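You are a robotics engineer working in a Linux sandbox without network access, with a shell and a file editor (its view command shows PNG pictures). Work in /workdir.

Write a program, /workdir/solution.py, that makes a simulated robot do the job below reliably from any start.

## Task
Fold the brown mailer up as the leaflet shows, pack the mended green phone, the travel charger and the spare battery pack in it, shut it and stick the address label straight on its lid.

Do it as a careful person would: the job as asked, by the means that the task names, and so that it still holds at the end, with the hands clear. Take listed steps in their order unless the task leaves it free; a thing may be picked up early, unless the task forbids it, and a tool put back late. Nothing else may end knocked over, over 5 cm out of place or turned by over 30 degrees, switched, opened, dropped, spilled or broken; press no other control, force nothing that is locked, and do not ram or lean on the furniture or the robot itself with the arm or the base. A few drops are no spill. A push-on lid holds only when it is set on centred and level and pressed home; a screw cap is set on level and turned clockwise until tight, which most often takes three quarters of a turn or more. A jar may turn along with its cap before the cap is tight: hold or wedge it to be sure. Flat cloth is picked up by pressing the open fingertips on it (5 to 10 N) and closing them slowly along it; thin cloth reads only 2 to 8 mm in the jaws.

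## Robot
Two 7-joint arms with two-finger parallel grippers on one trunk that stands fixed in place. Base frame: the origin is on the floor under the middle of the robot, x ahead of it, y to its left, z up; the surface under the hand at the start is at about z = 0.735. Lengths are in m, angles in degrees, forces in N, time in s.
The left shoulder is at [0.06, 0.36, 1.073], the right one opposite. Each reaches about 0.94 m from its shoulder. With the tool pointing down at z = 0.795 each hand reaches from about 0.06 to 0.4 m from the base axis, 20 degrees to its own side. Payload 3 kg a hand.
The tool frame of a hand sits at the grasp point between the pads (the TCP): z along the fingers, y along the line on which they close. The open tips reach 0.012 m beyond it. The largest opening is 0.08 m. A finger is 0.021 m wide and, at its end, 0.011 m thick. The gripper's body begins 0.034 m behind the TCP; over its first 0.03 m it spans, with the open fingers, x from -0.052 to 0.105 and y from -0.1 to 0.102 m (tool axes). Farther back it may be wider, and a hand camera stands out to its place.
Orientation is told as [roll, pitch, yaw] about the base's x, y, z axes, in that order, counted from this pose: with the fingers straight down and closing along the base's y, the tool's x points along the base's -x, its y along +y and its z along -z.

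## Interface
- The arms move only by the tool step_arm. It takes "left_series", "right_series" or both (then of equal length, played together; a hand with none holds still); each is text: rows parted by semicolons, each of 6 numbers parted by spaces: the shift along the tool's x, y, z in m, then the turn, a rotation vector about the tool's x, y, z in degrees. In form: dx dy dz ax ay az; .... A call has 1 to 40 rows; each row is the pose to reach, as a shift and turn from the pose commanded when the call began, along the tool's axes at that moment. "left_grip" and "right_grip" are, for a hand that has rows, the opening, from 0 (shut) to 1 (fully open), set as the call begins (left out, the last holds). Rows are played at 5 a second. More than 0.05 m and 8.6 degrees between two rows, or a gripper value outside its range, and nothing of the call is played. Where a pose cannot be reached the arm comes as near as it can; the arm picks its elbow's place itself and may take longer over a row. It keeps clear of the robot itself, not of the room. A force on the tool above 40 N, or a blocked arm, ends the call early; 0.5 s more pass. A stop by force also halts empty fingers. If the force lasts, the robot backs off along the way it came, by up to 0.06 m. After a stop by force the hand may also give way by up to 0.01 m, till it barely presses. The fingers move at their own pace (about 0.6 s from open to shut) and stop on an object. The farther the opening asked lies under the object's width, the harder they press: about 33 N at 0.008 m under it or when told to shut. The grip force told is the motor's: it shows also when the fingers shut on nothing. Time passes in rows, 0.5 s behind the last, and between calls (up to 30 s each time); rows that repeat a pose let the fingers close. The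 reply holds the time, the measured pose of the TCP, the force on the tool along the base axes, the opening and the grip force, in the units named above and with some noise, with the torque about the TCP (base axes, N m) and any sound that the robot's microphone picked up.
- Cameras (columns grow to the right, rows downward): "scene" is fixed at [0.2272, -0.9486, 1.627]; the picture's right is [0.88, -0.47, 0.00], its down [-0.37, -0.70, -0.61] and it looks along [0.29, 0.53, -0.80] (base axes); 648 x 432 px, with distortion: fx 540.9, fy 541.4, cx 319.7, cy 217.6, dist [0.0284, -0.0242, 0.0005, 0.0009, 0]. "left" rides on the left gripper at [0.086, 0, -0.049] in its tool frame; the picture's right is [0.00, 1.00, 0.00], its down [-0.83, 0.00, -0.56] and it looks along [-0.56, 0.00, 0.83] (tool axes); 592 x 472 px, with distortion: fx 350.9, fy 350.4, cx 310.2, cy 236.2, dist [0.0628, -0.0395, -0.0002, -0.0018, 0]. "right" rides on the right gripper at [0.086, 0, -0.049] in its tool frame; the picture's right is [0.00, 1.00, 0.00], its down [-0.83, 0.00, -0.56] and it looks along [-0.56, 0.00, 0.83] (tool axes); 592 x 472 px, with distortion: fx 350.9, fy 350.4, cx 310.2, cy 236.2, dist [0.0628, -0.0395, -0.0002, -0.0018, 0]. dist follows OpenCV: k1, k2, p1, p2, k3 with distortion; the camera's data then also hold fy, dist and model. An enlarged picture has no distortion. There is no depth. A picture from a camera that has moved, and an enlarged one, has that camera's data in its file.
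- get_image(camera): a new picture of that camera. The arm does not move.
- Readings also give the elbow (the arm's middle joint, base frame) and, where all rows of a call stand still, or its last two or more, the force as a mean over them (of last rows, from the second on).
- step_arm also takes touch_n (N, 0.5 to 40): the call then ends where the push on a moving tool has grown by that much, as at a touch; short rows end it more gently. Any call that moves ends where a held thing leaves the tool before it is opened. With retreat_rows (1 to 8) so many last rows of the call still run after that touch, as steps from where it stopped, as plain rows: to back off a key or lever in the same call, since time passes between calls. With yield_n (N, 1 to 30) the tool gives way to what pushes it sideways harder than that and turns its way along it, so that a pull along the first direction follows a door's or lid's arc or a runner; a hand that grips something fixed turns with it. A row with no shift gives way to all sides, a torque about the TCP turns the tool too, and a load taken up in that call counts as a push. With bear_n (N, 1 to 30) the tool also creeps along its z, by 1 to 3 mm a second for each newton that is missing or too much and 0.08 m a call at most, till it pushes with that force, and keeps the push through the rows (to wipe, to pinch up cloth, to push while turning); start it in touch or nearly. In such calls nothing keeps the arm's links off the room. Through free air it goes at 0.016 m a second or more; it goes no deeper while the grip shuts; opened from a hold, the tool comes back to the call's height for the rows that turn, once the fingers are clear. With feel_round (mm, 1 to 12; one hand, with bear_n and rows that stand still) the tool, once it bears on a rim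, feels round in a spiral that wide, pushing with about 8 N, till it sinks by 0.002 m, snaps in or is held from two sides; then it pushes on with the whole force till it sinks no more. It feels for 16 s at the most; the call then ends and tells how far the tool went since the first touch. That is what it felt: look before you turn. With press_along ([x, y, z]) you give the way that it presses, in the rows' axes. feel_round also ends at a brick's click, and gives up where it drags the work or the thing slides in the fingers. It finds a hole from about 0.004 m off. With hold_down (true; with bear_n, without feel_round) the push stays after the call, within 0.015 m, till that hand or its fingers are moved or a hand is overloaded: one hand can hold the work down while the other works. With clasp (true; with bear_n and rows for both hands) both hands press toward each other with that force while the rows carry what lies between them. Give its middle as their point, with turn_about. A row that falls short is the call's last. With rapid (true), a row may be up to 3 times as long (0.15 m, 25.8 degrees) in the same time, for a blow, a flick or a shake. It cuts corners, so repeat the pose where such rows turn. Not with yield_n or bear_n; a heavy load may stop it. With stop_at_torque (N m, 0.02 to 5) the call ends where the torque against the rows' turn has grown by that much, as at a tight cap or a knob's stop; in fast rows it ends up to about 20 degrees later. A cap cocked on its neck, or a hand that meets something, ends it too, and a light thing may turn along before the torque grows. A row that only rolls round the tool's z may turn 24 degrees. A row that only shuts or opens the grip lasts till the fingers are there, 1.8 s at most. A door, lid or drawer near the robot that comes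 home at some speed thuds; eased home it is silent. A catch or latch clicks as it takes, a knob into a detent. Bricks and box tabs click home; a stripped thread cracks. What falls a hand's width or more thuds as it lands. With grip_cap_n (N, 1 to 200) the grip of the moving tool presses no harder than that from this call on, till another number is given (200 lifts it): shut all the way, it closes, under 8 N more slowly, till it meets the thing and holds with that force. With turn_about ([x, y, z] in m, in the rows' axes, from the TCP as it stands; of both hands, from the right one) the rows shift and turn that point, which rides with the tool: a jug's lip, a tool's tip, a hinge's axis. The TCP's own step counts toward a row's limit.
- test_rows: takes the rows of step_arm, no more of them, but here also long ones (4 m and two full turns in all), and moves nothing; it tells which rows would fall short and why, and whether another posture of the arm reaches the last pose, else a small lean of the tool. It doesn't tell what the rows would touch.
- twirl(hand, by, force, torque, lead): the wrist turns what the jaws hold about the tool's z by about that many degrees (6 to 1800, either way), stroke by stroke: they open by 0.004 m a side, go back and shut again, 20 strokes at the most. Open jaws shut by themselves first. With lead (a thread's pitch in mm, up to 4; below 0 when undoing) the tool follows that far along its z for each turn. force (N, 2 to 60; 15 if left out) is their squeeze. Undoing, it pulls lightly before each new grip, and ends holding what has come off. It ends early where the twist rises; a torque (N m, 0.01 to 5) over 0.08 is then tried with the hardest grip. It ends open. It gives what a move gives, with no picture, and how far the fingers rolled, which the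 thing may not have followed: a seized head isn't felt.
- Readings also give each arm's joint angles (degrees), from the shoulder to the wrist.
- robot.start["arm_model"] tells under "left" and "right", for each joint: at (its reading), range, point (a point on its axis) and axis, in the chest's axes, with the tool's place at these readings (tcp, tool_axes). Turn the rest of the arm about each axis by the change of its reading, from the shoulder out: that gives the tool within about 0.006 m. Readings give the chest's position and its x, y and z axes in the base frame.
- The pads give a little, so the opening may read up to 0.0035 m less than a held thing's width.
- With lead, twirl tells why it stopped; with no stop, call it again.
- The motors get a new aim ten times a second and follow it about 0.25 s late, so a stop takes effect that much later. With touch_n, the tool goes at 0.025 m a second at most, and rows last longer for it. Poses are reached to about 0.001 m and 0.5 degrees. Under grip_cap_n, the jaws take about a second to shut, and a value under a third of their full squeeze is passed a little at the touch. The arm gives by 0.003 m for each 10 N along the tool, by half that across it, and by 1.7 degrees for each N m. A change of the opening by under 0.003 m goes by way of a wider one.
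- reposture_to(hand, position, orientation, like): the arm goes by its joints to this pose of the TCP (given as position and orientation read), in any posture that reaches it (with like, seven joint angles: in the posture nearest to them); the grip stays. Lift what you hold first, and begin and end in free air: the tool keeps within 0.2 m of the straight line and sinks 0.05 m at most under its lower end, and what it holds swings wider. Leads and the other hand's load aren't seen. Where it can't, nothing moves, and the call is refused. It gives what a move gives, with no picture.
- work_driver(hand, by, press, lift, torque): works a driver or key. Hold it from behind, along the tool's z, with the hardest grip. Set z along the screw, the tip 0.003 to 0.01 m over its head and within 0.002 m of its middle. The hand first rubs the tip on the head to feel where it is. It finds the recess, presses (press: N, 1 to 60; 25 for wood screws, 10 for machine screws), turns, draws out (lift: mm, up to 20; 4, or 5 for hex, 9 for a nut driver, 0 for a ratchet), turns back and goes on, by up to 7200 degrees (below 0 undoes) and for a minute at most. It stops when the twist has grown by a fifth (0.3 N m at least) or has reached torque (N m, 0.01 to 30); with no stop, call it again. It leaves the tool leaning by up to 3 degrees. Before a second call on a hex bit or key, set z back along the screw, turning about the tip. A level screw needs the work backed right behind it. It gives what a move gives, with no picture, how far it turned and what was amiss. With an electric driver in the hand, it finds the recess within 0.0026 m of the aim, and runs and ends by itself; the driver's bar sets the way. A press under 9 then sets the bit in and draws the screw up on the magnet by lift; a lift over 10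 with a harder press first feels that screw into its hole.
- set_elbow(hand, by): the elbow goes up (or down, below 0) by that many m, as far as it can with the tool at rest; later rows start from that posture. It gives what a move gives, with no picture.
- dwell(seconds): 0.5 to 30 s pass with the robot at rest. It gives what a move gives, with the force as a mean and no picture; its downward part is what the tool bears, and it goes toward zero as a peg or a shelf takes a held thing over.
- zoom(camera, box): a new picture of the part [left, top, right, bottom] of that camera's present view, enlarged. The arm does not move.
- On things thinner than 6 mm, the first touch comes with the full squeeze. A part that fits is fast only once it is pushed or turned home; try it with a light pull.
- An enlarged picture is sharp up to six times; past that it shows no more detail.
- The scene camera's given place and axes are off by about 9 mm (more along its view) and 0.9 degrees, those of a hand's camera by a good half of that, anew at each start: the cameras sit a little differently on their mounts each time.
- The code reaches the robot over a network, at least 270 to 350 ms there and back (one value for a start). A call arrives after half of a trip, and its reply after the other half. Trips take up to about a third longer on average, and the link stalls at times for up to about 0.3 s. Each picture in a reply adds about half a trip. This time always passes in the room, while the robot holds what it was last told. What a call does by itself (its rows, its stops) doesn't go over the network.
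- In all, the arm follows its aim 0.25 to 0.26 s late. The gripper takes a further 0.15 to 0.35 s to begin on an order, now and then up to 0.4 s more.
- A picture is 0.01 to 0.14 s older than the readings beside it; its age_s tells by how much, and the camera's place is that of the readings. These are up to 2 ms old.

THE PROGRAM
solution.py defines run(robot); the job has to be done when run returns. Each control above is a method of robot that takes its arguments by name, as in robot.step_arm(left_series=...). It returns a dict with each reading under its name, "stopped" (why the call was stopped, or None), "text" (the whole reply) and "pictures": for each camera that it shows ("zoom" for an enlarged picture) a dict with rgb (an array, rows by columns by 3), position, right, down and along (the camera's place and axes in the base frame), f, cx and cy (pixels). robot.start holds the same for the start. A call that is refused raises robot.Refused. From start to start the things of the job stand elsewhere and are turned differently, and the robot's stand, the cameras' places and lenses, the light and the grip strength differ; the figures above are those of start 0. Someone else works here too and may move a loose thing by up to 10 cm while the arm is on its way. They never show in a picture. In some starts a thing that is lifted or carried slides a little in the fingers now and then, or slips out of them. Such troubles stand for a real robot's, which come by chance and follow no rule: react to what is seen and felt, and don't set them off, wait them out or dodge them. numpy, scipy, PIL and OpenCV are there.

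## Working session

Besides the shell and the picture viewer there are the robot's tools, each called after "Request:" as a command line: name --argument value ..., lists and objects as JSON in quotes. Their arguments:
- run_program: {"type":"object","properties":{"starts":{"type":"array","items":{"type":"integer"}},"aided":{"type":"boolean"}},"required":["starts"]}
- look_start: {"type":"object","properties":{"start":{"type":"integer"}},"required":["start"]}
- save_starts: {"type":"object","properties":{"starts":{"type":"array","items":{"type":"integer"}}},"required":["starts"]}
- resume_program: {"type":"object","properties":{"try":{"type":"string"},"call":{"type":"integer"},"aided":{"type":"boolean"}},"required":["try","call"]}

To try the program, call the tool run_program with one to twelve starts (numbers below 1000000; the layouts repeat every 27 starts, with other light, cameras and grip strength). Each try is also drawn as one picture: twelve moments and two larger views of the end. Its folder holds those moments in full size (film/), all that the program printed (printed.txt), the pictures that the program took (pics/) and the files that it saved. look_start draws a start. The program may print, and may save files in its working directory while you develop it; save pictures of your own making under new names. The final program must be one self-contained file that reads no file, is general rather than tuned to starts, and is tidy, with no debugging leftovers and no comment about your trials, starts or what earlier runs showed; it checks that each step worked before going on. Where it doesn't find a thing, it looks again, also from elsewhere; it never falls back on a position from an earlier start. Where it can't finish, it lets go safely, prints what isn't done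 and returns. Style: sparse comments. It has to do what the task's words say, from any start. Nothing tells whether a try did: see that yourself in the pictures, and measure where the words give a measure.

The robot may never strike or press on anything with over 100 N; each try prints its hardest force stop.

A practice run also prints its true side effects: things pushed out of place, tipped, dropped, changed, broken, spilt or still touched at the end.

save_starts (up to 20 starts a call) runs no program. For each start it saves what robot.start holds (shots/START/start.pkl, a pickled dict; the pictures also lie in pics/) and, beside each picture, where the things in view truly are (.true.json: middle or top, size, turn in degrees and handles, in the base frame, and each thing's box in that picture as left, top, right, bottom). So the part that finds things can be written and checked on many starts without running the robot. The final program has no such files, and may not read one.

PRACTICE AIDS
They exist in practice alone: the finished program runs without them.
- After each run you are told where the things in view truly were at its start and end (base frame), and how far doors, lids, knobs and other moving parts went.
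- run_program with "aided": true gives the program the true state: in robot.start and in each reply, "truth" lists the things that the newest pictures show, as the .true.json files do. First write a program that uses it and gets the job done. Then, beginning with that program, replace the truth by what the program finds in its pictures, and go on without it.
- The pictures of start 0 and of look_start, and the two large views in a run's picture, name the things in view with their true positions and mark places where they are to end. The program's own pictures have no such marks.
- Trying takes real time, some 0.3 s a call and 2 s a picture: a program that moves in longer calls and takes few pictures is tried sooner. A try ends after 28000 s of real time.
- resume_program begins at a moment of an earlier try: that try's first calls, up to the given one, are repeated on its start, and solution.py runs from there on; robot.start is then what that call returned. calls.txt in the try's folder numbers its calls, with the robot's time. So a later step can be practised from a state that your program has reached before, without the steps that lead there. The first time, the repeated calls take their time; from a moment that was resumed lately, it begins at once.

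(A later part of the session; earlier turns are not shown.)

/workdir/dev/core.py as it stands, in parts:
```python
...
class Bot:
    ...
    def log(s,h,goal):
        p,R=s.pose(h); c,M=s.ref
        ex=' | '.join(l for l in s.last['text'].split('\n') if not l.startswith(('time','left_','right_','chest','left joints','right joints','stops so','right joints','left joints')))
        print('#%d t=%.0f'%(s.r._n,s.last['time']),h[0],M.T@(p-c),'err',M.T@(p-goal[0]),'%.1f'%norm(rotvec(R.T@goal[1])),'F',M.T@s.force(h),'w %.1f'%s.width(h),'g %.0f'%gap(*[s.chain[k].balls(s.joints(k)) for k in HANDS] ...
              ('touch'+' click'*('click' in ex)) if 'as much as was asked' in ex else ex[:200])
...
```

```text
truly, at the end (base frame, m): brown mailer middle [0.549, -0.35, 0.738], turned -85.0 degrees; brown mailer inside top [0.553, -0.349, 0.74], turned -85.0 degrees; address label middle [0.619, 0.02, 0.81], turned -88.0 degrees; brown mailer lid middle [0.552, -0.349, 0.797], turned to 94.1 degrees (shut 90.0, open 0.0); brown mailer left wall top middle [0.542, -0.26, 0.8], turned to 89.3 degrees (shut 90.0, open 0.0); brown mailer right wall top middle [0.556, -0.44, 0.8], turned to 87.7 degrees (shut 90.0, open 0.0); brown mailer tuck flap middle [0.501, -0.354, 0.768], turned to 85.0 degrees (shut 90.0, open 0.0); brown mailer front wall middle [0.494, -0.354, 0.769], turned to 83.5 degrees (shut 90.0, open 0.0); brown mailer left lid wing middle [0.547, -0.273, 0.776], turned to 103.3 degrees (shut 90.0, open 0.0); brown mailer right lid wing middle [0.56, -0.43, 0.775], turned to 92.7 degrees (shut 90.0, open 0.0); brown mailer back wall middle [0.601, -0.345, 0.769], turned to 88.6 degrees (shut 90.0, open 0.0); brown mailer left inner wall middle [0.542,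 -0.264, 0.77], turned to 90.0 degrees (shut 90.0, open 0.0); brown mailer left front ear middle [0.509, -0.262, 0.77], turned to 89.4 degrees (shut 90.0, open 0.0); brown mailer left outer wall middle [0.541, -0.256, 0.769], turned to 89.5 degrees (shut 90.0, open 0.0); brown mailer right inner wall middle [0.556, -0.436, 0.77], turned to 91.6 degrees (shut 90.0, open 0.0); brown mailer right front ear middle [0.524, -0.442, 0.77], turned to 89.4 degrees (shut 90.0, open 0.0)
truly, parts that move: brown mailer right back ear turns from 90 (shut) to 0 (open) degrees: -0 at the start, -31.2 to 158.6 on the way, 89.4 at the end; brown mailer right lid wing turns from 90 (shut) to 0 (open) degrees: 0.2 at the start, -18.9 to 172 on the way, 92.7 at the end; brown mailer right inner wall turns from 90 (shut) to 0 (open) degrees: -0 at the start, -0.1 to 107.8 on the way, 91.6 at the end; brown mailer right wall top turns from 90 (shut) to 0 (open) degrees: -0 at the start, -1.2 to 90.4 on the way, 87.7 at the end; brown mailer right outer wall turns from 90 (shut) to 0 (open) degrees: -0.2 at the start, -1.1 to 90.6 on the way, 89.5 at the end; brown mailer lid turns from 90 (shut) to 0 (open) degrees: -0.3 at the start, -73.6 to 94.1 on the way, 94.1 at the end; brown mailer back wall turns from 90 (shut) to 0 (open) degrees: -0.5 at the start, -0.5 to 149.8 on the way, 88.6 at the end; brown mailer tuck flap turns from 90 (shut) to 0 (open) degrees: 0.4 at the start, -0.9 to 107.9 on the way, 85 at the end

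start 7: the program ran to its end; ended at 1403 s after 615 calls; force stops 2, the hardest at 46 N; side effects: none; picture: runs/093_start7/film.png
truly, at the start (base frame, m): brown mailer middle [0.547, -0.282, 0.738], turned 132.0 degrees; mended green phone middle [0.558, -0.632, 0.743], turned 1.0 degrees; brown mailer inside top [0.544, -0.285, 0.74], turned 132.0 degrees; travel charger middle [0.399, -0.657, 0.745], turned 134.0 degrees; spare battery pack middle [0.644, -0.739, 0.743], turned 92.0 degrees; address label middle [0.466, 0.021, 0.81], turned -95.0 degrees; brown mailer right front ear middle [0.533, -0.145, 0.738], turned to -0.0 degrees (shut 90.0, open 0.0); label feeder middle [0.509, 0.017, 0.772], turned -95.0 degrees; brown mailer front wall middle [0.608, -0.228, 0.738], turned to 0.0 degrees (shut 90.0, open 0.0); brown mailer left lid wing middle [0.495, -0.468, 0.738], turned to 0.0 degrees (shut 90.0, open 0.0); brown mailer right outer wall middle [0.465, -0.189, 0.738], turned to -0.0 degrees (shut 90.0, open 0.0); brown mailer tuck flap middle [0.368, -0.441, 0.738], turned to -0.0 degrees (shut 90.0, open 0.0); brown mailer right wall top middle [0.442, -0.164, 0.738], turned to -0.0 degrees (shut 90.0, open 0.0); brown mailer lid middle [0.425, -0.39, 0.738], turned to -0.0 degrees (shut 90.0, open 0.0); brown mailer right inner wall middle [0.421, -0.139, 0.738], turned to -0.0 degrees (shut 90.0, open 0.0); brown mailer left back ear middle [0.561, -0.42, 0.738], turned to 0.0 degrees (shut 90.0, open 0.0)
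truly, at the end (base frame, m): brown mailer middle [0.548, -0.342, 0.738], turned -83.0 degrees; mended green phone middle [0.57, -0.312, 0.758], turned 7.0 degrees; brown mailer inside top [0.552, -0.342, 0.74], turned -83.0 degrees; travel charger middle [0.502, -0.805, 0.745], turned 148.0 degrees; address label middle [0.466, 0.021, 0.81], turned -95.0 degrees; brown mailer lid middle [0.549, -0.342, 0.807], turned to 80.0 degrees (shut 90.0, open 0.0); brown mailer tuck flap middle [0.499, -0.348, 0.788], turned to 95.9 degrees (shut 90.0, open 0.0); brown mailer left wall top middle [0.537, -0.253, 0.8], turned to 89.0 degrees (shut 90.0, open 0.0); brown mailer right wall top middle [0.558, -0.432, 0.799], turned to 91.2 degrees (shut 90.0, open 0.0); brown mailer left lid wing middle [0.537, -0.266, 0.786], turned to 104.0 degrees (shut 90.0, open 0.0); brown mailer right lid wing middle [0.555, -0.423, 0.785], turned to 92.8 degrees (shut 90.0, open 0.0); brown mailer front wall middle [0.493, -0.349, 0.769], turned to 83.9 degrees (shut 90.0, open 0.0); brown mailer left front ear middle [0.505, -0.256, 0.77], turned to 89.4 degrees (shut 90.0, open 0.0); brown mailer back wall middle [0.599, -0.336, 0.769], turned to 90.8 degrees (shut 90.0, open 0.0); brown mailer right front ear middle [0.527, -0.435, 0.77], turned to 89.4 degrees (shut 90.0, open 0.0); brown mailer left inner wall middle [0.538, -0.256, 0.77], turned to 90.4 degrees (shut 90.0, open 0.0)
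truly, parts that move: brown mailer right front ear turns from 90 (shut) to 0 (open) degrees: -0 at the start, -27.8 to 170.4 on the way, 89.4 at the end; brown mailer front wall turns from 90 (shut) to 0 (open) degrees: 0 at the start, 0 to 149 on the way, 83.9 at the end; brown mailer left lid wing turns from 90 (shut) to 0 (open) degrees: 0 at the start, -0.2 to 172 on the way, 104 at the end; brown mailer right outer wall turns from 90 (shut) to 0 (open) degrees: -0 at the start, -0.4 to 90.4 on the way, 89.5 at the end; brown mailer tuck flap turns from 90 (shut) to 0 (open) degrees: -0 at the start, -1.4 to 108.1 on the way, 95.9 at the end; brown mailer right wall top turns from 90 (shut) to 0 (open) degrees: -0 at the start, -1.2 to 98.5 on the way, 91.2 at the end; brown mailer lid turns from 90 (shut) to 0 (open) degrees: -0 at the start, -73 to 80.3 on the way, 80 at the end; brown mailer right inner wall turns from 90 (shut) to 0 (open) degrees: -0 at the start, -0.2 to 110.4 on the way, 88.1 at the end
solution.py:209: RuntimeWarning: divide by zero encountered in scalar divide
  d=np.degrees(d);d*=min(1,15/np.abs(d).max())

start 9: the program ran to its end; ended at 1409 s after 643 calls; force stops 0; side effects: none; picture: runs/093_start9/film.png
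truly, at the start (base frame, m): brown mailer middle [0.58, -0.36, 0.739], turned -93.0 degrees; mended green phone middle [0.531, -0.611, 0.745], turned 102.0 degrees; brown mailer inside top [0.584, -0.361, 0.74], turned -93.0 degrees; travel charger middle [0.557, -0.705, 0.745], turned -97.0 degrees; spare battery pack middle [0.745, -0.605, 0.743], turned 85.0 degrees; address label middle [0.573, 0.015, 0.81], turned -90.0 degrees; brown mailer right front ear middle [0.493, -0.468, 0.739], turned to -0.0 degrees (shut 90.0, open 0.0); label feeder middle [0.616, 0.015, 0.772], turned -90.0 degrees; brown mailer right outer wall middle [0.573, -0.484, 0.739], turned to 0.6 degrees (shut 90.0, open 0.0); brown mailer right wall top middle [0.571, -0.518, 0.74], turned to -1.1 degrees (shut 90.0, open 0.0); brown mailer front wall middle [0.499, -0.356, 0.739], turned to -0.0 degrees (shut 90.0, open 0.0); brown mailer right inner wall middle [0.569, -0.551, 0.739], turned to -1.3 degrees (shut 90.0, open 0.0); thumb nut middle [0.49, 0.155, 0.744], turned 90.0 degrees; thumb nut middle [0.565, 0.155, 0.744], turned 90.0 degrees; brown mailer left inner wall middle [0.591, -0.17, 0.739], turned to 0.0 degrees (shut 90.0, open 0.0); brown mailer right back ear middle [0.654, -0.477, 0.739], turned to -0.0 degrees (shut 90.0, open 0.0)
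truly, at the end (base frame, m): brown mailer middle [0.516, -0.342, 0.738], turned -83.0 degrees; brown mailer inside top [0.52, -0.342, 0.74], turned -83.0 degrees; spare battery pack middle [0.509, -0.372, 0.748], turned 97.0 degrees; address label middle [0.522, -0.361, 0.799], turned -84.0 degrees; brown mailer lid middle [0.521, -0.342, 0.797], turned to 95.7 degrees (shut 90.0, open 0.0); brown mailer right wall top middle [0.528, -0.432, 0.8], turned to 89.4 degrees (shut 90.0, open 0.0); brown mailer left wall top middle [0.505, -0.253, 0.8], turned to 89.2 degrees (shut 90.0, open 0.0); brown mailer right lid wing middle [0.532, -0.422, 0.775], turned to 93.6 degrees (shut 90.0, open 0.0); brown mailer tuck flap middle [0.47, -0.348, 0.768], turned to 83.2 degrees (shut 90.0, open 0.0); brown mailer front wall middle [0.462, -0.349, 0.769], turned to 83.5 degrees (shut 90.0, open 0.0); brown mailer right inner wall middle [0.527, -0.428, 0.77], turned to 90.0 degrees (shut 90.0, open 0.0); brown mailer right front ear middle [0.496, -0.436, 0.77], turned to 89.4 degrees (shut 90.0, open 0.0); brown mailer back wall middle [0.569, -0.336, 0.769], turned to 86.9 degrees (shut 90.0, open 0.0); brown mailer right outer wall middle [0.528, -0.435, 0.769], turned to 89.5 degrees (shut 90.0, open 0.0); brown mailer left lid wing middle [0.512, -0.265, 0.776], turned to 103.2 degrees (shut 90.0, open 0.0); brown mailer right back ear middle [0.558, -0.428, 0.769], turned to 89.4 degrees (shut 90.0, open 0.0)
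truly, parts that move: brown mailer right front ear turns from 90 (shut) to 0 (open) degrees: -0 at the start, -28.3 to 167.3 on the way, 89.4 at the end; brown mailer right outer wall turns from 90 (shut) to 0 (open) degrees: 0.6 at the start, -2.2 to 90.3 on the way, 89.5 at the end; brown mailer right wall top turns from 90 (shut) to 0 (open) degrees: -1.1 at the start, -1.2 to 91.4 on the way, 89.4 at the end; brown mailer front wall turns from 90 (shut) to 0 (open) degrees: -0 at the start, -0 to 149.1 on the way, 83.5 at the end; brown mailer right inner wall turns from 90 (shut) to 0 (open) degrees: -1.3 at the start, -1.4 to 97.6 on the way, 90 at the end; brown mailer left inner wall turns from 90 (shut) to 0 (open) degrees: 0 at the start, -0.2 to 110.9 on the way, 90 at the end; brown mailer right back ear turns from 90 (shut) to 0 (open) degrees: -0 at the start, -28.4 to 154.5 on the way, 89.4 at the end; brown mailer back wall turns from 90 (shut) to 0 (open) degrees: 0 at the start, -0.1 to 149.1 on the way, 86.9 at the end

start 10: the program ran to its end; ended at 851 s after 374 calls; force stops 1, the hardest at 40 N; side effects: none; picture: runs/093_start10/film.png
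truly, at the start (base frame, m): brown mailer middle [0.437, -0.342, 0.738], turned -99.0 degrees; mended green phone middle [0.349, -0.674, 0.743], turned -160.0 degrees; brown mailer inside top [0.441, -0.343, 0.74], turned -99.0 degrees; travel charger middle [0.482, -0.625, 0.745], turned 124.0 degrees; spare battery pack middle [0.575, -0.665, 0.743], turned -141.0 degrees; address label middle [0.458, 0.022, 0.81], turned -89.0 degrees; label feeder middle [0.501, 0.023, 0.772], turned -89.0 degrees; brown mailer right inner wall middle [0.406, -0.53, 0.738], turned to -0.0 degrees (shut 90.0, open 0.0); brown mailer right wall top middle [0.411, -0.498, 0.738], turned to -0.0 degrees (shut 90.0, open 0.0); brown mailer left inner wall middle [0.468, -0.154, 0.738], turned to -0.0 degrees (shut 90.0, open 0.0); brown mailer right front ear middle [0.339, -0.44, 0.738], turned to -0.0 degrees (shut 90.0, open 0.0); brown mailer right outer wall middle [0.417, -0.464, 0.738], turned to -0.0 degrees (shut 90.0, open 0.0); brown mailer left wall top middle [0.462, -0.186, 0.738], turned to -0.0 degrees (shut 90.0, open 0.0); brown mailer left outer wall middle [0.457, -0.22, 0.738], turned to -0.0 degrees (shut 90.0, open 0.0); brown mailer right back ear middle [0.498, -0.466, 0.738], turned to 0.0 degrees (shut 90.0, open 0.0); brown mailer left front ear middle [0.376, -0.218, 0.738], turned to -0.0 degrees (shut 90.0, open 0.0)
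truly, at the end (base frame, m): brown mailer middle [0.531, -0.397, 0.738], turned -80.0 degrees; brown mailer inside top [0.535, -0.397, 0.74], turned -80.0 degrees; address label middle [0.458, 0.022, 0.81], turned -89.0 degrees; brown mailer front wall middle [0.478, -0.407, 0.769], turned to 85.4 degrees (shut 90.0, open 0.0); brown mailer right front ear middle [0.494, -0.518, 0.767], turned to -8.7 degrees (shut 90.0, open 0.0); brown mailer left front ear middle [0.484, -0.314, 0.769], turned to 89.4 degrees (shut 90.0, open 0.0); brown mailer lid middle [0.593, -0.386, 0.849], turned to 0.0 degrees (shut 90.0, open 0.0); brown mailer left wall top middle [0.515, -0.309, 0.799], turned to 90.7 degrees (shut 90.0, open 0.0); brown mailer tuck flap middle [0.59, -0.387, 0.924], turned to 24.8 degrees (shut 90.0, open 0.0); brown mailer left inner wall middle [0.516, -0.312, 0.77], turned to 88.6 degrees (shut 90.0, open 0.0); brown mailer right lid wing middle [0.612, -0.489, 0.849], turned to -2.8 degrees (shut 90.0, open 0.0); brown mailer back wall middle [0.585, -0.388, 0.769], turned to 83.9 degrees (shut 90.0, open 0.0); brown mailer right outer wall middle [0.552, -0.52, 0.739], turned to 0.4 degrees (shut 90.0, open 0.0); brown mailer left outer wall middle [0.515, -0.305, 0.769], turned to 89.5 degrees (shut 90.0, open 0.0); brown mailer left back ear middle [0.547, -0.303, 0.77], turned to 89.4 degrees (shut 90.0, open 0.0); brown mailer right back ear middle [0.609, -0.497, 0.767], turned to -11.7 degrees (shut 90.0, open 0.0)
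truly, parts that move: brown mailer right inner wall turns from 90 (shut) to 0 (open) degrees: -0 at the start, -0.1 to 1.5 on the way, 0.9 at the end; brown mailer right wall top turns from 90 (shut) to 0 (open) degrees: -0 at the start, -1.2 to 0.7 on the way, -1 at the end; brown mailer left inner wall turns from 90 (shut) to 0 (open) degrees: -0 at the start, -0.5 to 111 on the way, 88.6 at the end; brown mailer right front ear turns from 90 (shut) to 0 (open) degrees: -0 at the start, -25.6 to 0.1 on the way, -8.7 at the end; brown mailer right outer wall turns from 90 (shut) to 0 (open) degrees: -0 at the start, -2.1 to 1.7 on the way, 0.4 at the end; brown mailer left wall top turns from 90 (shut) to 0 (open) degrees: -0 at the start, -0.3 to 90.9 on the way, 90.7 at the end; brown mailer left outer wall turns from 90 (shut) to 0 (open) degrees: -0 at the start, -0.1 to 90.1 on the way, 89.5 at the end; brown mailer right back ear turns from 90 (shut) to 0 (open) degrees: 0 at the start, -30.1 to 0.4 on the way, -11.7 at the end

start 13: the program ran to its end; ended at 1697 s after 748 calls; force stops 1, the hardest at 44 N; side effects: none; picture: runs/093_start13/film.png
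truly, at the start (base frame, m): brown mailer middle [0.616, -0.436, 0.739], turned -90.0 degrees; mended green phone middle [0.527, -0.579, 0.747], turned -12.0 degrees; brown mailer inside top [0.62, -0.436, 0.74], turned -90.0 degrees; travel charger middle [0.693, -0.676, 0.745], turned -65.0 degrees; spare battery pack middle [0.606, -0.667, 0.746], turned 0.0 degrees; address label middle [0.623, 0.015, 0.81], turned -90.0 degrees; brown mailer right front ear middle [0.535, -0.548, 0.739], turned to -1.4 degrees (shut 90.0, open 0.0); coin motor middle [0.217, -0.68, 0.745], turned -180.0 degrees; brown mailer front wall middle [0.535, -0.436, 0.739], turned to -0.0 degrees (shut 90.0, open 0.0); main board middle [0.157, -0.618, 0.745], turned -180.0 degrees; brown mailer right outer wall middle [0.616, -0.56, 0.739], turned to -0.9 degrees (shut 90.0, open 0.0); charging board middle [0.167, -0.68, 0.745], turned -180.0 degrees; brown mailer right wall top middle [0.616, -0.594, 0.738], turned to -0.4 degrees (shut 90.0, open 0.0); brown mailer right inner wall middle [0.615, -0.627, 0.737], turned to -0.3 degrees (shut 90.0, open 0.0); label feeder middle [0.666, 0.015, 0.772], turned -90.0 degrees; brown mailer left inner wall middle [0.617, -0.245, 0.739], turned to 0.0 degrees (shut 90.0, open 0.0)
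truly, at the end (base frame, m): brown mailer middle [0.543, -0.339, 0.738], turned -87.0 degrees; brown mailer inside top [0.547, -0.339, 0.74], turned -87.0 degrees; address label middle [0.547, -0.357, 0.799], turned -87.0 degrees; brown mailer lid middle [0.546, -0.339, 0.797], turned to 94.1 degrees (shut 90.0, open 0.0); brown mailer left wall top middle [0.538, -0.249, 0.8], turned to 89.0 degrees (shut 90.0, open 0.0); brown mailer right wall top middle [0.548, -0.429, 0.8], turned to 89.0 degrees (shut 90.0, open 0.0); brown mailer tuck flap middle [0.495, -0.342, 0.768], turned to 85.0 degrees (shut 90.0, open 0.0); brown mailer front wall middle [0.488, -0.342, 0.769], turned to 83.5 degrees (shut 90.0, open 0.0); brown mailer left lid wing middle [0.543, -0.262, 0.776], turned to 103.2 degrees (shut 90.0, open 0.0); brown mailer right lid wing middle [0.551, -0.42, 0.775], turned to 93.4 degrees (shut 90.0, open 0.0); brown mailer back wall middle [0.595, -0.336, 0.769], turned to 88.6 degrees (shut 90.0, open 0.0); brown mailer left inner wall middle [0.538, -0.253, 0.77], turned to 90.3 degrees (shut 90.0, open 0.0); brown mailer left front ear middle [0.505, -0.251, 0.77], turned to 89.4 degrees (shut 90.0, open 0.0); brown mailer left outer wall middle [0.538, -0.246, 0.769], turned to 89.5 degrees (shut 90.0, open 0.0); brown mailer right inner wall middle [0.547, -0.426, 0.77], turned to 90.4 degrees (shut 90.0, open 0.0); brown mailer right front ear middle [0.515, -0.431, 0.77], turned to 89.4 degrees (shut 90.0, open 0.0)
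truly, parts that move: brown mailer right front ear turns from 90 (shut) to 0 (open) degrees: -1.4 at the start, -30.5 to 159.9 on the way, 89.4 at the end; brown mailer front wall turns from 90 (shut) to 0 (open) degrees: -0 at the start, -0 to 149.7 on the way, 83.5 at the end; brown mailer right outer wall turns from 90 (shut) to 0 (open) degrees: -0.9 at the start, -3.3 to 90.5 on the way, 89.5 at the end; brown mailer right wall top turns from 90 (shut) to 0 (open) degrees: -0.4 at the start, -3.9 to 91.8 on the way, 89 at the end; brown mailer right inner wall turns from 90 (shut) to 0 (open) degrees: -0.3 at the start, -3.3 to 108.7 on the way, 90.4 at the end; brown mailer left inner wall turns from 90 (shut) to 0 (open) degrees: 0 at the start, -0.5 to 110 on the way, 90.3 at the end; brown mailer left front ear turns from 90 (shut) to 0 (open) degrees: -0 at the start, -11.9 to 156.3 on the way, 89.4 at the end; brown mailer left outer wall turns from 90 (shut) to 0 (open) degrees: 0 at the start, 0 to 90.7 on the way, 89.5 at the end
solution.py:209: RuntimeWarning: divide by zero encountered in scalar divide
  d=np.degrees(d);d*=min(1,15/np.abs(d).max())

start 16: the program ran to its end; ended at 1006 s after 429 calls; force stops 1, the hardest at 40 N; side effects: none; picture: runs/093_start16/film.png
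truly, at the start (base frame, m): brown mailer middle [0.55, -0.443, 0.738], turned -97.0 degrees; mended green phone middle [0.591, -0.783, 0.743], turned 87.0 degrees; brown mailer inside top [0.554, -0.443, 0.74], turned -97.0 degrees; travel charger middle [0.477, -0.784, 0.745], turned -68.0 degrees; spare battery pack middle [0.609, -0.705, 0.743], turned -65.0 degrees; address label middle [0.585, -0.028, 0.81], turned -93.0 degrees; label feeder middle [0.628, -0.03, 0.772], turned -93.0 degrees; thumb nut middle [0.49, 0.105, 0.744], turned 90.0 degrees; coin motor middle [0.167, -0.73, 0.745], turned -180.0 degrees; earpiece middle [0.167, -0.79, 0.745], turned -180.0 degrees; thumb nut middle [0.565, 0.105, 0.744], turned 90.0 degrees; front camera middle [0.117, -0.79, 0.745], turned -180.0 degrees; charging board middle [0.117, -0.73, 0.745], turned -180.0 degrees; brown mailer left inner wall middle [0.574, -0.254, 0.738], turned to -0.0 degrees (shut 90.0, open 0.0); main board middle [0.107, -0.668, 0.745], turned 180.0 degrees; brown mailer left wall top middle [0.57, -0.286, 0.738], turned to -0.0 degrees (shut 90.0, open 0.0)
truly, at the end (base frame, m): brown mailer middle [0.552, -0.415, 0.738], turned 80.0 degrees; mended green phone middle [0.591, -0.783, 0.743], turned 87.0 degrees; brown mailer inside top [0.548, -0.414, 0.74], turned 80.0 degrees; travel charger middle [0.477, -0.784, 0.745], turned -68.0 degrees; spare battery pack middle [0.54, -0.918, 0.743], turned -65.0 degrees; address label middle [0.585, -0.028, 0.81], turned -93.0 degrees; brown mailer tuck flap middle [0.517, -0.408, 0.923], turned to 25.9 degrees (shut 90.0, open 0.0); brown mailer lid middle [0.503, -0.406, 0.849], turned to 0.3 degrees (shut 90.0, open 0.0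); brown mailer left lid wing middle [0.485, -0.509, 0.849], turned to 0.8 degrees (shut 90.0, open 0.0); brown mailer right lid wing middle [0.522, -0.303, 0.849], turned to 0.4 degrees (shut 90.0, open 0.0); brown mailer left wall top middle [0.536, -0.503, 0.799], turned to 94.1 degrees (shut 90.0, open 0.0); brown mailer front wall middle [0.604, -0.424, 0.769], turned to 87.6 degrees (shut 90.0, open 0.0); brown mailer left inner wall middle [0.537, -0.5, 0.769], turned to 85.2 degrees (shut 90.0, open 0.0); brown mailer back wall middle [0.502, -0.406, 0.769], turned to 91.1 degrees (shut 90.0, open 0.0); brown mailer left front ear middle [0.566, -0.509, 0.768], turned to 89.4 degrees (shut 90.0, open 0.0); brown mailer left outer wall middle [0.535, -0.507, 0.769], turned to 89.6 degrees (shut 90.0, open 0.0)
truly, parts that move: brown mailer left inner wall turns from 90 (shut) to 0 (open) degrees: -0 at the start, -0 to 117.5 on the way, 85.2 at the end; brown mailer left wall top turns from 90 (shut) to 0 (open) degrees: -0 at the start, -0 to 94.5 on the way, 94.1 at the end; brown mailer front wall turns from 90 (shut) to 0 (open) degrees: 0 at the start, 0 to 149.1 on the way, 87.6 at the end; brown mailer right front ear turns from 90 (shut) to 0 (open) degrees: -0 at the start, -28.5 to -0 on the way, -10.2 at the end; brown mailer right outer wall turns from 90 (shut) to 0 (open) degrees: -0 at the start, -5.8 to 1.7 on the way, 0 at the end; brown mailer back wall turns from 90 (shut) to 0 (open) degrees: -0 at the start, -0.1 to 147.9 on the way, 91.1 at the end; brown mailer left front ear turns from 90 (shut) to 0 (open) degrees: -0 at the start, -10.5 to 156.3 on the way, 89.4 at the end; brown mailer right wall top turns from 90 (shut) to 0 (open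) degrees: -0 at the start, -1.2 to 2.8 on the way, -0.2 at the end

start 18: the program ran to its end; ended at 1326 s after 593 calls; force stops 0; side effects: none; picture: runs/093_start18/film.png
truly, at the start (base frame, m): brown mailer middle [0.565, -0.447, 0.739], turned -166.0 degrees; mended green phone middle [0.563, -0.793, 0.743], turned -168.0 degrees; brown mailer inside top [0.566, -0.451, 0.74], turned -166.0 degrees; travel charger middle [0.433, -0.67, 0.745], turned -5.0 degrees; spare battery pack middle [0.664, -0.697, 0.747], turned 81.0 degrees; address label middle [0.533, -0.032, 0.81], turned -90.0 degrees; label feeder middle [0.576, -0.032, 0.772], turned -90.0 degrees; thumb nut middle [0.515, 0.105, 0.744], turned 90.0 degrees; pressure plate middle [0.655, 0.12, 0.749], turned -90.0 degrees; thumb nut middle [0.44, 0.105, 0.744], turned 90.0 degrees; coin motor middle [0.117, -0.73, 0.745], turned -180.0 degrees; earpiece middle [0.117, -0.79, 0.745], turned -180.0 degrees; thumb nut middle [0.515, 0.175, 0.744], turned 90.0 degrees; charging board middle [0.067, -0.73, 0.745], turned -180.0 degrees; yellow rubber pad middle [0.655, 0.21, 0.747], turned -90.0 degrees; orange battery middle [0.042, -0.875, 0.746], turned -180.0 degrees
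truly, at the end (base frame, m): brown mailer middle [0.519, -0.348, 0.738], turned -82.0 degrees; brown mailer inside top [0.523, -0.347, 0.74], turned -82.0 degrees; address label middle [0.533, -0.032, 0.81], turned -90.0 degrees; brown mailer lid middle [0.522, -0.347, 0.797], turned to 94.3 degrees (shut 90.0, open 0.0); brown mailer right wall top middle [0.532, -0.437, 0.799], turned to 92.6 degrees (shut 90.0, open 0.0); brown mailer left wall top middle [0.506, -0.258, 0.799], turned to 92.8 degrees (shut 90.0, open 0.0); brown mailer right lid wing middle [0.534, -0.426, 0.775], turned to 94.6 degrees (shut 90.0, open 0.0); brown mailer tuck flap middle [0.472, -0.354, 0.768], turned to 84.8 degrees (shut 90.0, open 0.0); brown mailer front wall middle [0.465, -0.355, 0.769], turned to 84.4 degrees (shut 90.0, open 0.0); brown mailer back wall middle [0.571, -0.34, 0.769], turned to 88.4 degrees (shut 90.0, open 0.0); brown mailer right inner wall middle [0.531, -0.433, 0.77], turned to 86.7 degrees (shut 90.0, open 0.0); brown mailer right front ear middle [0.5, -0.441, 0.77], turned to 89.4 degrees (shut 90.0, open 0.0); brown mailer left lid wing middle [0.512, -0.271, 0.776], turned to 103.3 degrees (shut 90.0, open 0.0); brown mailer right outer wall middle [0.532, -0.44, 0.769], turned to 89.5 degrees (shut 90.0, open 0.0); brown mailer right back ear middle [0.561, -0.433, 0.768], turned to 89.4 degrees (shut 90.0, open 0.0); brown mailer left inner wall middle [0.507, -0.262, 0.77], turned to 86.5 degrees (shut 90.0, open 0.0)
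truly, parts that move: brown mailer front wall turns from 90 (shut) to 0 (open) degrees: 0 at the start, 0 to 149.6 on the way, 84.4 at the end; brown mailer right front ear turns from 90 (shut) to 0 (open) degrees: 0 at the start, -30.1 to 169.5 on the way, 89.4 at the end; brown mailer right back ear turns from 90 (shut) to 0 (open) degrees: -0 at the start, -31.5 to 157.4 on the way, 89.4 at the end; brown mailer right outer wall turns from 90 (shut) to 0 (open) degrees: 0.1 at the start, -1.3 to 90.4 on the way, 89.5 at the end; brown mailer right wall top turns from 90 (shut) to 0 (open) degrees: 0 at the start, -1.2 to 95 on the way, 92.6 at the end; brown mailer back wall turns from 90 (shut) to 0 (open) degrees: -0 at the start, -0.1 to 149.6 on the way, 88.4 at the end; brown mailer right inner wall turns from 90 (shut) to 0 (open) degrees: 0 at the start, 0 to 109.8 on the way, 86.7 at the end; brown mailer right lid wing turns from 90 (shut) to 0 (open) degrees: -0 at the start, -18.2 to 172 on the way, 94.6 at the end
```

```bash
cd /workdir; for d in runs/093_*; do echo "== $(basename $d)"; awk '/^#[0-9]/{n=$1} /^>> STEP/{st=$3" "$4" "$5" "$6} /^>> (TROUBLE|FAILED|END|AGAIN)|WRONG/{print n, (/AGAIN/?"":"["st"]"), $0}' $d/log.txt | sed -E 's/>> //; s/ at\]/]/; s/ +/ /g' | cut -c1-165 | awk '{k=$0; sub(/^#[0-9]+/,"",k); if(!(k in s)) print; s[k]=1}' | head -9; done
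```

```text
== 093_start0
#97 [raising the front wall] TROUBLE stopped in row 3 (right hand): the force on the tool passed its limit at 42 N (the readings are from after the stop); the comman
#560 [packing the battery] TROUBLE it has moved
#570 AGAIN packing the battery
#698 [shutting the lid] SEE WRONG inspect #700 [ 518.1 -344. ] -98.4 err [4. 2.6] 2.6 BW=64/91 FW=81/84 L=13/-9 LLW=92/123
#705 [shutting the lid] TROUBLE stopped in row 10 (right hand): the force on the tool passed its limit at 44 N (the readings are from after the stop); the commanded 
#713 AGAIN shutting the lid
#713 [shutting the lid] TROUBLE out of reach
#721 [shutting the lid] FAILED shutting the lid
== 093_start1
#152 [finding the things] TROUBLE it has moved
#593 [packing the charger] TROUBLE it has moved
#603 AGAIN packing the charger
#728 [shutting the lid] SEE WRONG inspect #730 [ 523.3 -345.9] -85.5 err [-0.7 0.4] 0.5 BW=88/89 FW=85/84 L=94/76
#728 AGAIN shutting the lid
#738 [shutting the lid] TROUBLE stopped in row 9 (right hand): the force on the tool passed its limit at 47 N (the readings are from after the stop); the commanded p
#753 [sticking the label on] TROUBLE out of reach
#754 [sticking the label on] END at time 1670.5 cpu 204.776926063
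== 093_start10
#368 [folding the right ears] TROUBLE out of reach
#372 [folding the right ears] FAILED out of reach
== 093_start13
#395 [folding the right ears] TROUBLE stopped in row 5 (right hand): the force on the tool passed its limit at 44 N (the readings are from after the stop); the comma
#403 AGAIN folding the right ears in
#490 [locking the right wall] SEE WRONG inspect #492 [ 597.4 -396.9] -82.2 err [-4.8 0.1] -0.1 BW=79/84 FW=89/84 L=5/0
#504 [bending the lid back] SEE WRONG inspect #506 [ 599.4 -397. ] -81.4 err [-3.9 -0.2] -0.4 BW=79/84 FW=89/84 L=-36/-39
#576 [packing the phone] TROUBLE it has moved
#586 AGAIN packing the phone
#746 [sticking the label on] END at time 1693.9 cpu 145.302535816
== 093_start16
#305 [locking the left wall] TROUBLE stopped in row 2 (left hand): the force on the tool passed its limit at 40 N (the readings are from after the stop); the command
#313 [locking the left wall] SEE WRONG inspect #315 [ 553.9 -423.5] 79.9 err [-0.9 -0. ] -0.2 BW=83/82 FW=82/82 L=0/1 LIW=2/100 LOW=91/90 LWT=2/79
#313 AGAIN locking the left wall
#362 [locking the left wall] TROUBLE no click
#427 [locking the left wall] SEE WRONG inspect #429 [ 551.1 -417.3] 79.8 err [-0.3 0.2] 0.0 BW=91/91 FW=86/88 L=0/0 LIW=103/85 LOW=90/90 LWT=88/94
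#427 [locking the left wall] FAILED locking the left wall
== 093_start18
#590 [sticking the label on] TROUBLE out of reach
#591 [sticking the label on] END at time 1323.0 cpu 123.192627054
== 093_start2
#496 [locking the right wall] TROUBLE stopped in row 2 (left hand): the force on the tool passed its limit at 40 N (the readings are from after the stop); the comman
#504 [locking the right wall] SEE WRONG inspect #506 [ 600.3 -389.3] -80.9 err [-2.9 -0.8] 0.1 BW=81/84 FW=88/84 L=3/-0 RIW=4/88 RWT=3/92
#504 AGAIN locking the right wall
#514 [locking the right wall] SEE WRONG inspect #516 [ 599.8 -389.4] -81.0 err [-3.4 -0.2] -0.1 BW=81/84 FW=88/84 L=3/-0
#550 [locking the right wall] TROUBLE no click
#558 [locking the right wall] SEE WRONG inspect #560 [ 596.4 -390.4] -86.3 err [ 0.4 -0.5] -0.3 BW=84/84 FW=84/84 L=-0/-1 RIW=87/88 RWT=106/91
#612 [locking the right wall] SEE WRONG inspect #614 [ 588.7 -391.9] -91.8 err [-0.9 -1.8] 0.2 BW=82/84 FW=85/84 L=1/-1 RIW=94/88 RWT=109/91
#612 [locking the right wall] FAILED locking the right wall
== 093_start3
#207 [raising the back wall] SEE WRONG inspect #209 [ 590.8 -228.8] 160.5 err [0.4 0.4] -0.5 BW=32/12 FW=70/70 L=2/88
#207 AGAIN raising the back wall
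#215 [raising the back wall] TROUBLE stopped in row 3 (left hand): the force on the tool passed its limit at 43 N (the readings are from after the stop); the command
#223 [raising the back wall] SEE WRONG inspect #225 [ 590.5 -228.6] 160.4 err [ 0.1 -0.1] 0.4 BW=4/14 FW=71/70 L=89/89
#274 [raising the back wall] TROUBLE panel would not lift
#282 [raising the back wall] SEE WRONG inspect #284 [ 583.1 -204.3] 166.6 err [-0.3 0.6] -0.4 BW=3/16 FW=72/71 L=89/90 LLW=0/-18 RLW=0/-14
#282 [raising the back wall] FAILED raising the back wall
== 093_start5
#459 [bending the lid back] SEE WRONG inspect #461 [ 586.5 -392.5] -77.7 err [-1.2 0.9] 0.3 BW=81/84 FW=86/84 L=-32/-39
#504 [packing the charger] TROUBLE it has moved
#550 [shutting the lid] SEE WRONG held True #552 [ 516.9 -340.5] -89.5 err [-2.4 1.8] 0.4 BW=82/85 FW=80/84 L=14/13
#617 [shutting the lid] SEE WRONG inspect #619 [ 526.9 -346.2] -86.4 err [0.6 0.2] -0.4 BW=89/89 FW=85/84 L=89/80
#617 AGAIN shutting the lid
#627 [shutting the lid] TROUBLE stopped in row 7 (right hand): the force on the tool passed its limit at 40 N (the readings are from after the stop); the commanded p
#631 [shutting the lid] SEE WRONG inspect #633 [ 542.4 -339.9] -84.3 err [0.7 0.4] -0.3 FW=84/84 L=72/86
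#641 [shutting the lid] TROUBLE stopped in row 9 (right hand): the force on the tool passed its limit at 44 N (the readings are from after the stop); the commanded p
#645 [shutting the lid] SEE WRONG inspect #647 [ 566.6 -335.8] -80.4 err [0.6 0.2] -0.4 FW=84/84 L=75/98
== 093_start6
#40 [finding the things] TROUBLE it has moved
#440 [locking the right wall] SEE WRONG inspect #442 [ 599.3 -392. ] -79.6 err [-3.4 0.5] 0.2 BW=80/84 FW=87/84 L=4/0
#631 [sticking the label on] TROUBLE out of reach
#632 [sticking the label on] END at time 1401.3 cpu 166.842093678
== 093_start7
#50 [finding the things] TROUBLE slipped
#477 [packing the charger] TROUBLE slipped
#518 [shutting the lid] SEE WRONG held True #520 [ 512.4 -341.6] -87.1 err [-5.2 3.2] 3.9 BW=85/84 FW=73/86 L=12/14
#585 [shutting the lid] SEE WRONG inspect #587 [ 523.2 -346.7] -86.1 err [-0. 1.2] -0.1 BW=91/91 FW=84/84 L=90/80
#585 AGAIN shutting the lid
#595 [shutting the lid] TROUBLE stopped in row 7 (right hand): the force on the tool passed its limit at 40 N (the readings are from after the stop); the commanded p
#599 [shutting the lid] SEE WRONG inspect #601 [ 532.3 -344.6] -84.2 err [0.4 1. ] -0.2 BW=91/91 FW=85/84 L=95/80
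#609 [shutting the lid] TROUBLE stopped in row 7 (right hand): the force on the tool passed its limit at 46 N (the readings are from after the stop); the commanded p
#613 [shutting the lid] FAILED shutting the lid
== 093_start9
#596 [sticking the label on] SEE WRONG inspect #598 [ 515.6 -345.2] -82.8 err [-3.1 0.2] 0.2 BW=84/87 FW=88/84 L=96/96
#634 [sticking the label on] TROUBLE out of reach
#641 [sticking the label on] SEE WRONG inspect #643 [ 513.7 -345.6] -82.9 err [-3. -2.2] -0.2 BW=83/87 FW=88/84 L=98/96
#641 [sticking the label on] END at time 1406.2 cpu 119.219691074
```

```bash
cd /workdir; for s in 1 5 7 0 9; do echo "== $s"; awk '/STEP shutting/{f=1} /AGAIN|STEP stick/{if(f)exit} f' runs/093_start$s/log.txt | grep -E "^>> (wing (turned|squeezed|rest)|flap|lid)" | sed -E 's/ (L|R)(BE|FE|IW|OW|WT)=[-0-9]+//g; s/>> //; s/\(\[0\.([0-9]+), -0\.([0-9]+), [0-9.]+\], (-?[0-9]+)\.0, ([0-9]+)\)/\1 \2 \3 \4/; s/ FW=8[345]//' | tr '\n' '|' | cut -c1-900; echo; grep -E "packed|item (phone|charger|battery)" runs/093_start$s/log.txt | grep -A1 packed | grep -v "^--" | sed -E 's/ +/ /g' | tr '\n' '|' | cut -c1-500; echo; done
```

```text
== 1
wing turned L=12 LLW=76 RLW=-3 519 343 -88 0|wing squeezed L=10 LLW=172 RLW=-3 TF=19 521 342 -88 0|wing turned L=10 LLW=172 RLW=77 521 342 -89 0|wing squeezed L=9 LLW=172 RLW=172 TF=19 521 343 -89 0|wing rest L=8 LLW=172 RLW=93 TF=19 522 343 -88 0|flap folded BW=89 L=10 LLW=172 RLW=93 TF=103 526 344 -87 0|wing rest BW=89 L=9 LLW=104 RLW=93 TF=104 524 345 -86 0|lid 24 BW=89 FW=86 L=25 LLW=103 RLW=93 TF=104 524 345 -86 0|lid 45 BW=89 FW=86 L=45 LLW=103 RLW=93 TF=105 524 345 -86 0|lid 66 BW=89 FW=86 L=66 RLW=93 TF=104 525 345 -86 0|lid 80 BW=89 L=74 RLW=93 TF=97 525 345 -86 0|lid 90 BW=89 L=76 RLW=93 TF=96 525 345 -86 0|lid rest L=76 LLW=103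 RLW=93 TF=96 525 345 -86 0|

 packed battery 2625.0| item battery [ 512.9 -367.5 0. ] ([0.514, -0.367, 0.748], 95.0, 0)| packed charger 0| item charger [ 461.3 -844.7 32.5] ([0.466, -0.85, 0.745], -148.0, 0)| packed charger 1492.5| item charger [ 507.6 -318.2 0. ] ([0.518, -0.316, 0.75], -85.0, 0)| packed phone 5021.5| item phone [ 514.3 -340.5 0. ] ([0.513, -0.338, 0.769], 5.0, 4)|

== 5
wing turned L=13 LLW=75 RLW=-4 516 345 -89 0|wing squeezed L=12 LLW=172 RLW=-4 TF=20 519 345 -89 0|wing turned L=11 LLW=172 RLW=81 518 344 -89 0|wing squeezed L=11 LLW=172 RLW=172 TF=20 519 345 -89 0|wing rest L=10 LLW=172 RLW=95 TF=20 519 345 -89 0|flap folded BW=87 L=12 LLW=172 RLW=95 TF=105 523 346 -88 0|wing rest BW=87 L=12 LLW=104 RLW=95 TF=107 521 347 -86 0|lid 24 BW=87 L=28 LLW=103 RLW=95 TF=109 521 347 -86 0|lid 45 BW=87 L=48 LLW=103 RLW=94 TF=111 522 347 -86 0|lid 66 BW=87 L=68 LLW=103 RLW=94 TF=108 525 347 -86 0|lid 80 BW=89 L=80 RLW=94 TF=94 525 347 -86 0|lid 90 BW=89 L=80 RLW=94 TF=94 525 347 -86 0|lid rest BW=89 L=80 LLW=103 RLW=94 TF=94 525 347 -86 0|

 packed battery 2618.0| item battery [ 513.2 -365.5 0. ] ([0.509, -0.366, 0.748], -85.0, 0)| packed charger 2804.5| item charger [ 618.7 -751.2 -79.5] ([0.71, -0.786, 0.745], -72.0, 0)| packed phone 4694.5| item phone [ 515. -338.7 0. ] ([0.517, -0.336, 0.763], 6.0, 16)|

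== 7
wing turned L=12 LLW=74 RLW=-4 518 346 -89 0|wing squeezed L=12 LLW=172 RLW=-5 TF=20 521 345 -90 0|wing turned L=11 LLW=172 RLW=80 TF=20 52 345 -90 0|wing squeezed L=11 LLW=172 RLW=172 TF=20 521 344 -91 0|wing rest L=10 LLW=172 RLW=93 TF=20 523 345 -90 0|flap folded BW=88 L=11 LLW=172 RLW=93 TF=104 527 346 -88 0|wing rest BW=88 L=10 LLW=104 RLW=93 TF=105 524 347 -86 0|lid 24 BW=88 FW=86 L=24 LLW=103 RLW=93 TF=105 524 347 -86 0|lid 45 BW=89 FW=86 L=46 LLW=103 RLW=93 TF=106 524 347 -86 0|lid 66 BW=89 FW=86 L=67 LLW=103 RLW=93 TF=107 525 347 -86 0|lid 80 BW=90 L=79 RLW=93 TF=96 525 347 -86 0|lid 90 BW=91 L=80 RLW=93 TF=96 525 347 -86 0|lid rest BW=91 L=80 LLW=103 RLW=93 TF=96 525 347 -86 0|

 packed battery 2603.0| item battery [ 512.3 -367.2 0. ] ([0.515, -0.367, 0.748], 94.0, 0)| packed charger 2814.5| item charger [ 516.9 -798.1 -45. ] ([0.502, -0.805, 0.745], 148.0, 0)| packed phone 4540.0| item phone [ 515.1 -339.8 0. ] ([0.517, -0.312, 0.759], 4.0, 11)|

== 0
wing turned L=12 LLW=72 514 347 -87 0|wing squeezed L=8 LLW=116 RLW=-7 527 355 -92 0|wing turned L=5 LLW=118 RLW=70 511 351 -102 0|wing squeezed LLW=161 RLW=172 TF=14 513 353 -94 2|wing rest L=-9 LLW=131 RLW=96 TF=14 512 347 -100 0|

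 packed battery 0| item battery [ 618.5 -828.4 79.5] ([0.586, -0.78, 0.743], 81.0, 0)| packed battery 2604.5| item battery [ 513. -367.8 0. ] ([0.513, -0.367, 0.748], 95.0, 0)| packed charger 2813.0| item charger [ 509. -317.8 0. ] ([0.498, -0.314, 0.75], 95.0, 0)| packed phone 5074.0| item phone [ 514.6 -339.9 0. ] ([0.512, -0.339, 0.768], 4.0, 4)|

== 9
wing turned L=13 LLW=75 515 342 -87 0|wing squeezed L=12 LLW=172 TF=19 516 341 -87 0|wing turned L=12 LLW=172 RLW=78 TF=19 515 34 -87 0|wing squeezed L=12 LLW=172 RLW=172 TF=19 516 341 -87 0|wing rest L=10 LLW=172 RLW=94 TF=19 517 342 -86 0|flap folded BW=86 L=12 LLW=172 RLW=94 TF=104 52 342 -85 0|wing rest BW=87 L=11 LLW=104 RLW=94 TF=106 517 344 -82 0|lid 24 BW=87 L=26 LLW=103 RLW=94 TF=106 517 344 -82 0|lid 45 BW=87 L=47 LLW=103 RLW=94 TF=106 517 344 -82 0|lid 66 BW=87 L=69 LLW=103 RLW=94 TF=106 518 344 -83 0|lid 80 BW=87 L=82 RLW=94 TF=92 518 344 -83 0|lid 90 BW=87 L=96 RLW=94 TF=83 518 344 -83 0|lid rest BW=87 L=96 RLW=94 TF=83 518 344 -83 0|

 packed battery 2600.5| item battery [ 513.7 -365.5 0. ] ([0.512, -0.367, 0.748], 95.0, 0)| packed charger 2811.0| item charger [ 509.5 -315.6 0. ] ([0.52, -0.313, 0.75], -85.0, 0)| packed phone 5027.0| item phone [ 515.3 -338.1 0. ] ([0.514, -0.342, 0.768], -175.0, 4)|
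```

```bash
cd /workdir; for s in 1 9; do awk '/^>> lid 45/{f=1} /^>> lid rest/{if(f)exit} f' runs/093_start$s/log.txt | grep "^#" | cut -c1-140; done; cat > tmp/w5.py <<'E'
import sys,glob,os,re,cv2,numpy as np
def pics(run,pat):
    """zoom pictures that go with the rep lines that match"""
    fs=[f for f in sorted(glob.glob('/workdir/runs/%s/pics/*_zoom.png'%run),key=lambda f:int(os.path.basename(f).split('_')[0]))]
    reps=[l for l in open('/workdir/runs/%s/log.txt'%run) if l.startswith('>> ') and not re.match('>> (STEP|SEE|TROUBLE|AGAIN|FAILED|END|LEFT|held)',l)]
    assert len(fs)==len(reps),(len(fs),len(reps))
    return [(f,l[3:16]) for f,l in zip(fs,reps) if re.match(pat,l[3:])]
def mont(items,cols=3,w=430):
    ims=[]
    for f,t in items:
        im=cv2.imread(f); im=cv2.resize(im,(w,int(w*.7)),interpolation=cv2.INTER_AREA); cv2.putText(im,t,(3,16),0,.55,(0,255,255),2); ims.append(im)
    while len(ims)%cols: ims.append(ims[0]*0)
    cv2.imwrite('/workdir/tmp/m.png',np.vstack([np.hstack(ims[i:i+cols]) for i in range(0,len(ims),cols)]))
if __name__=='__main__':
    a=sys.argv[1:]; mont([p for r,pat,n in zip(a[::3],a[1::3],a[2::3]) for p in pics(r,pat)[:int(n)]])
E
python3 tmp/w5.py 093_start1 'lid (66|80|rest)' 4 093_start9 'lid (66|80)' 2
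```

```text
#719 t=1603 r [ 25.1 -31.8  91.7] err [ 0.1 -0.7  1.3] 0.1 F [-0.7 -1.9  2.3] w 40.6 g 186 
#721 t=1606 r [ 25.3 -31.2  93.1] err [0.3 2.5 6.4] 1.0 F [-0.5  1.5 17. ] w 40.3 g 176 
#723 t=1609 r [ 25.5 -31.   91.8] err [ 0.5  2.8 22.9] 3.9 F [0.9 1.2 1. ] w 39.9 g 175 touch
#725 t=1611 r [ 24.6 -31.5 151.1] err [-0.4  2.1  4.4] 0.4 F [-0.2  0.3 -0.1] w 40.3 g 174 
#579 t=1289 r [ 25.1 -31.2  90.6] err [ 0.1 -0.6  0.3] 0.2 F [-1.2 -2.8  2. ] w 40.8 g 182 
#581 t=1292 r [ 25.4 -32.2  88. ] err [0.4 1.  1.3] 0.4 F [ 1.6 -0.1  3.2] w 39.8 g 172 
#583 t=1296 r [ 25.  -33.4  73.1] err [-0.  -0.   4.2] 0.7 F [-1.3 -2.2 12.4] w 39.5 g 168 
#585 t=1298 r [ 26.2 -33.7 129. ] err [ 1.2 -0.3  0.1] 0.2 F [-1.   0.1  0.5] w 40.1 g 174 
```

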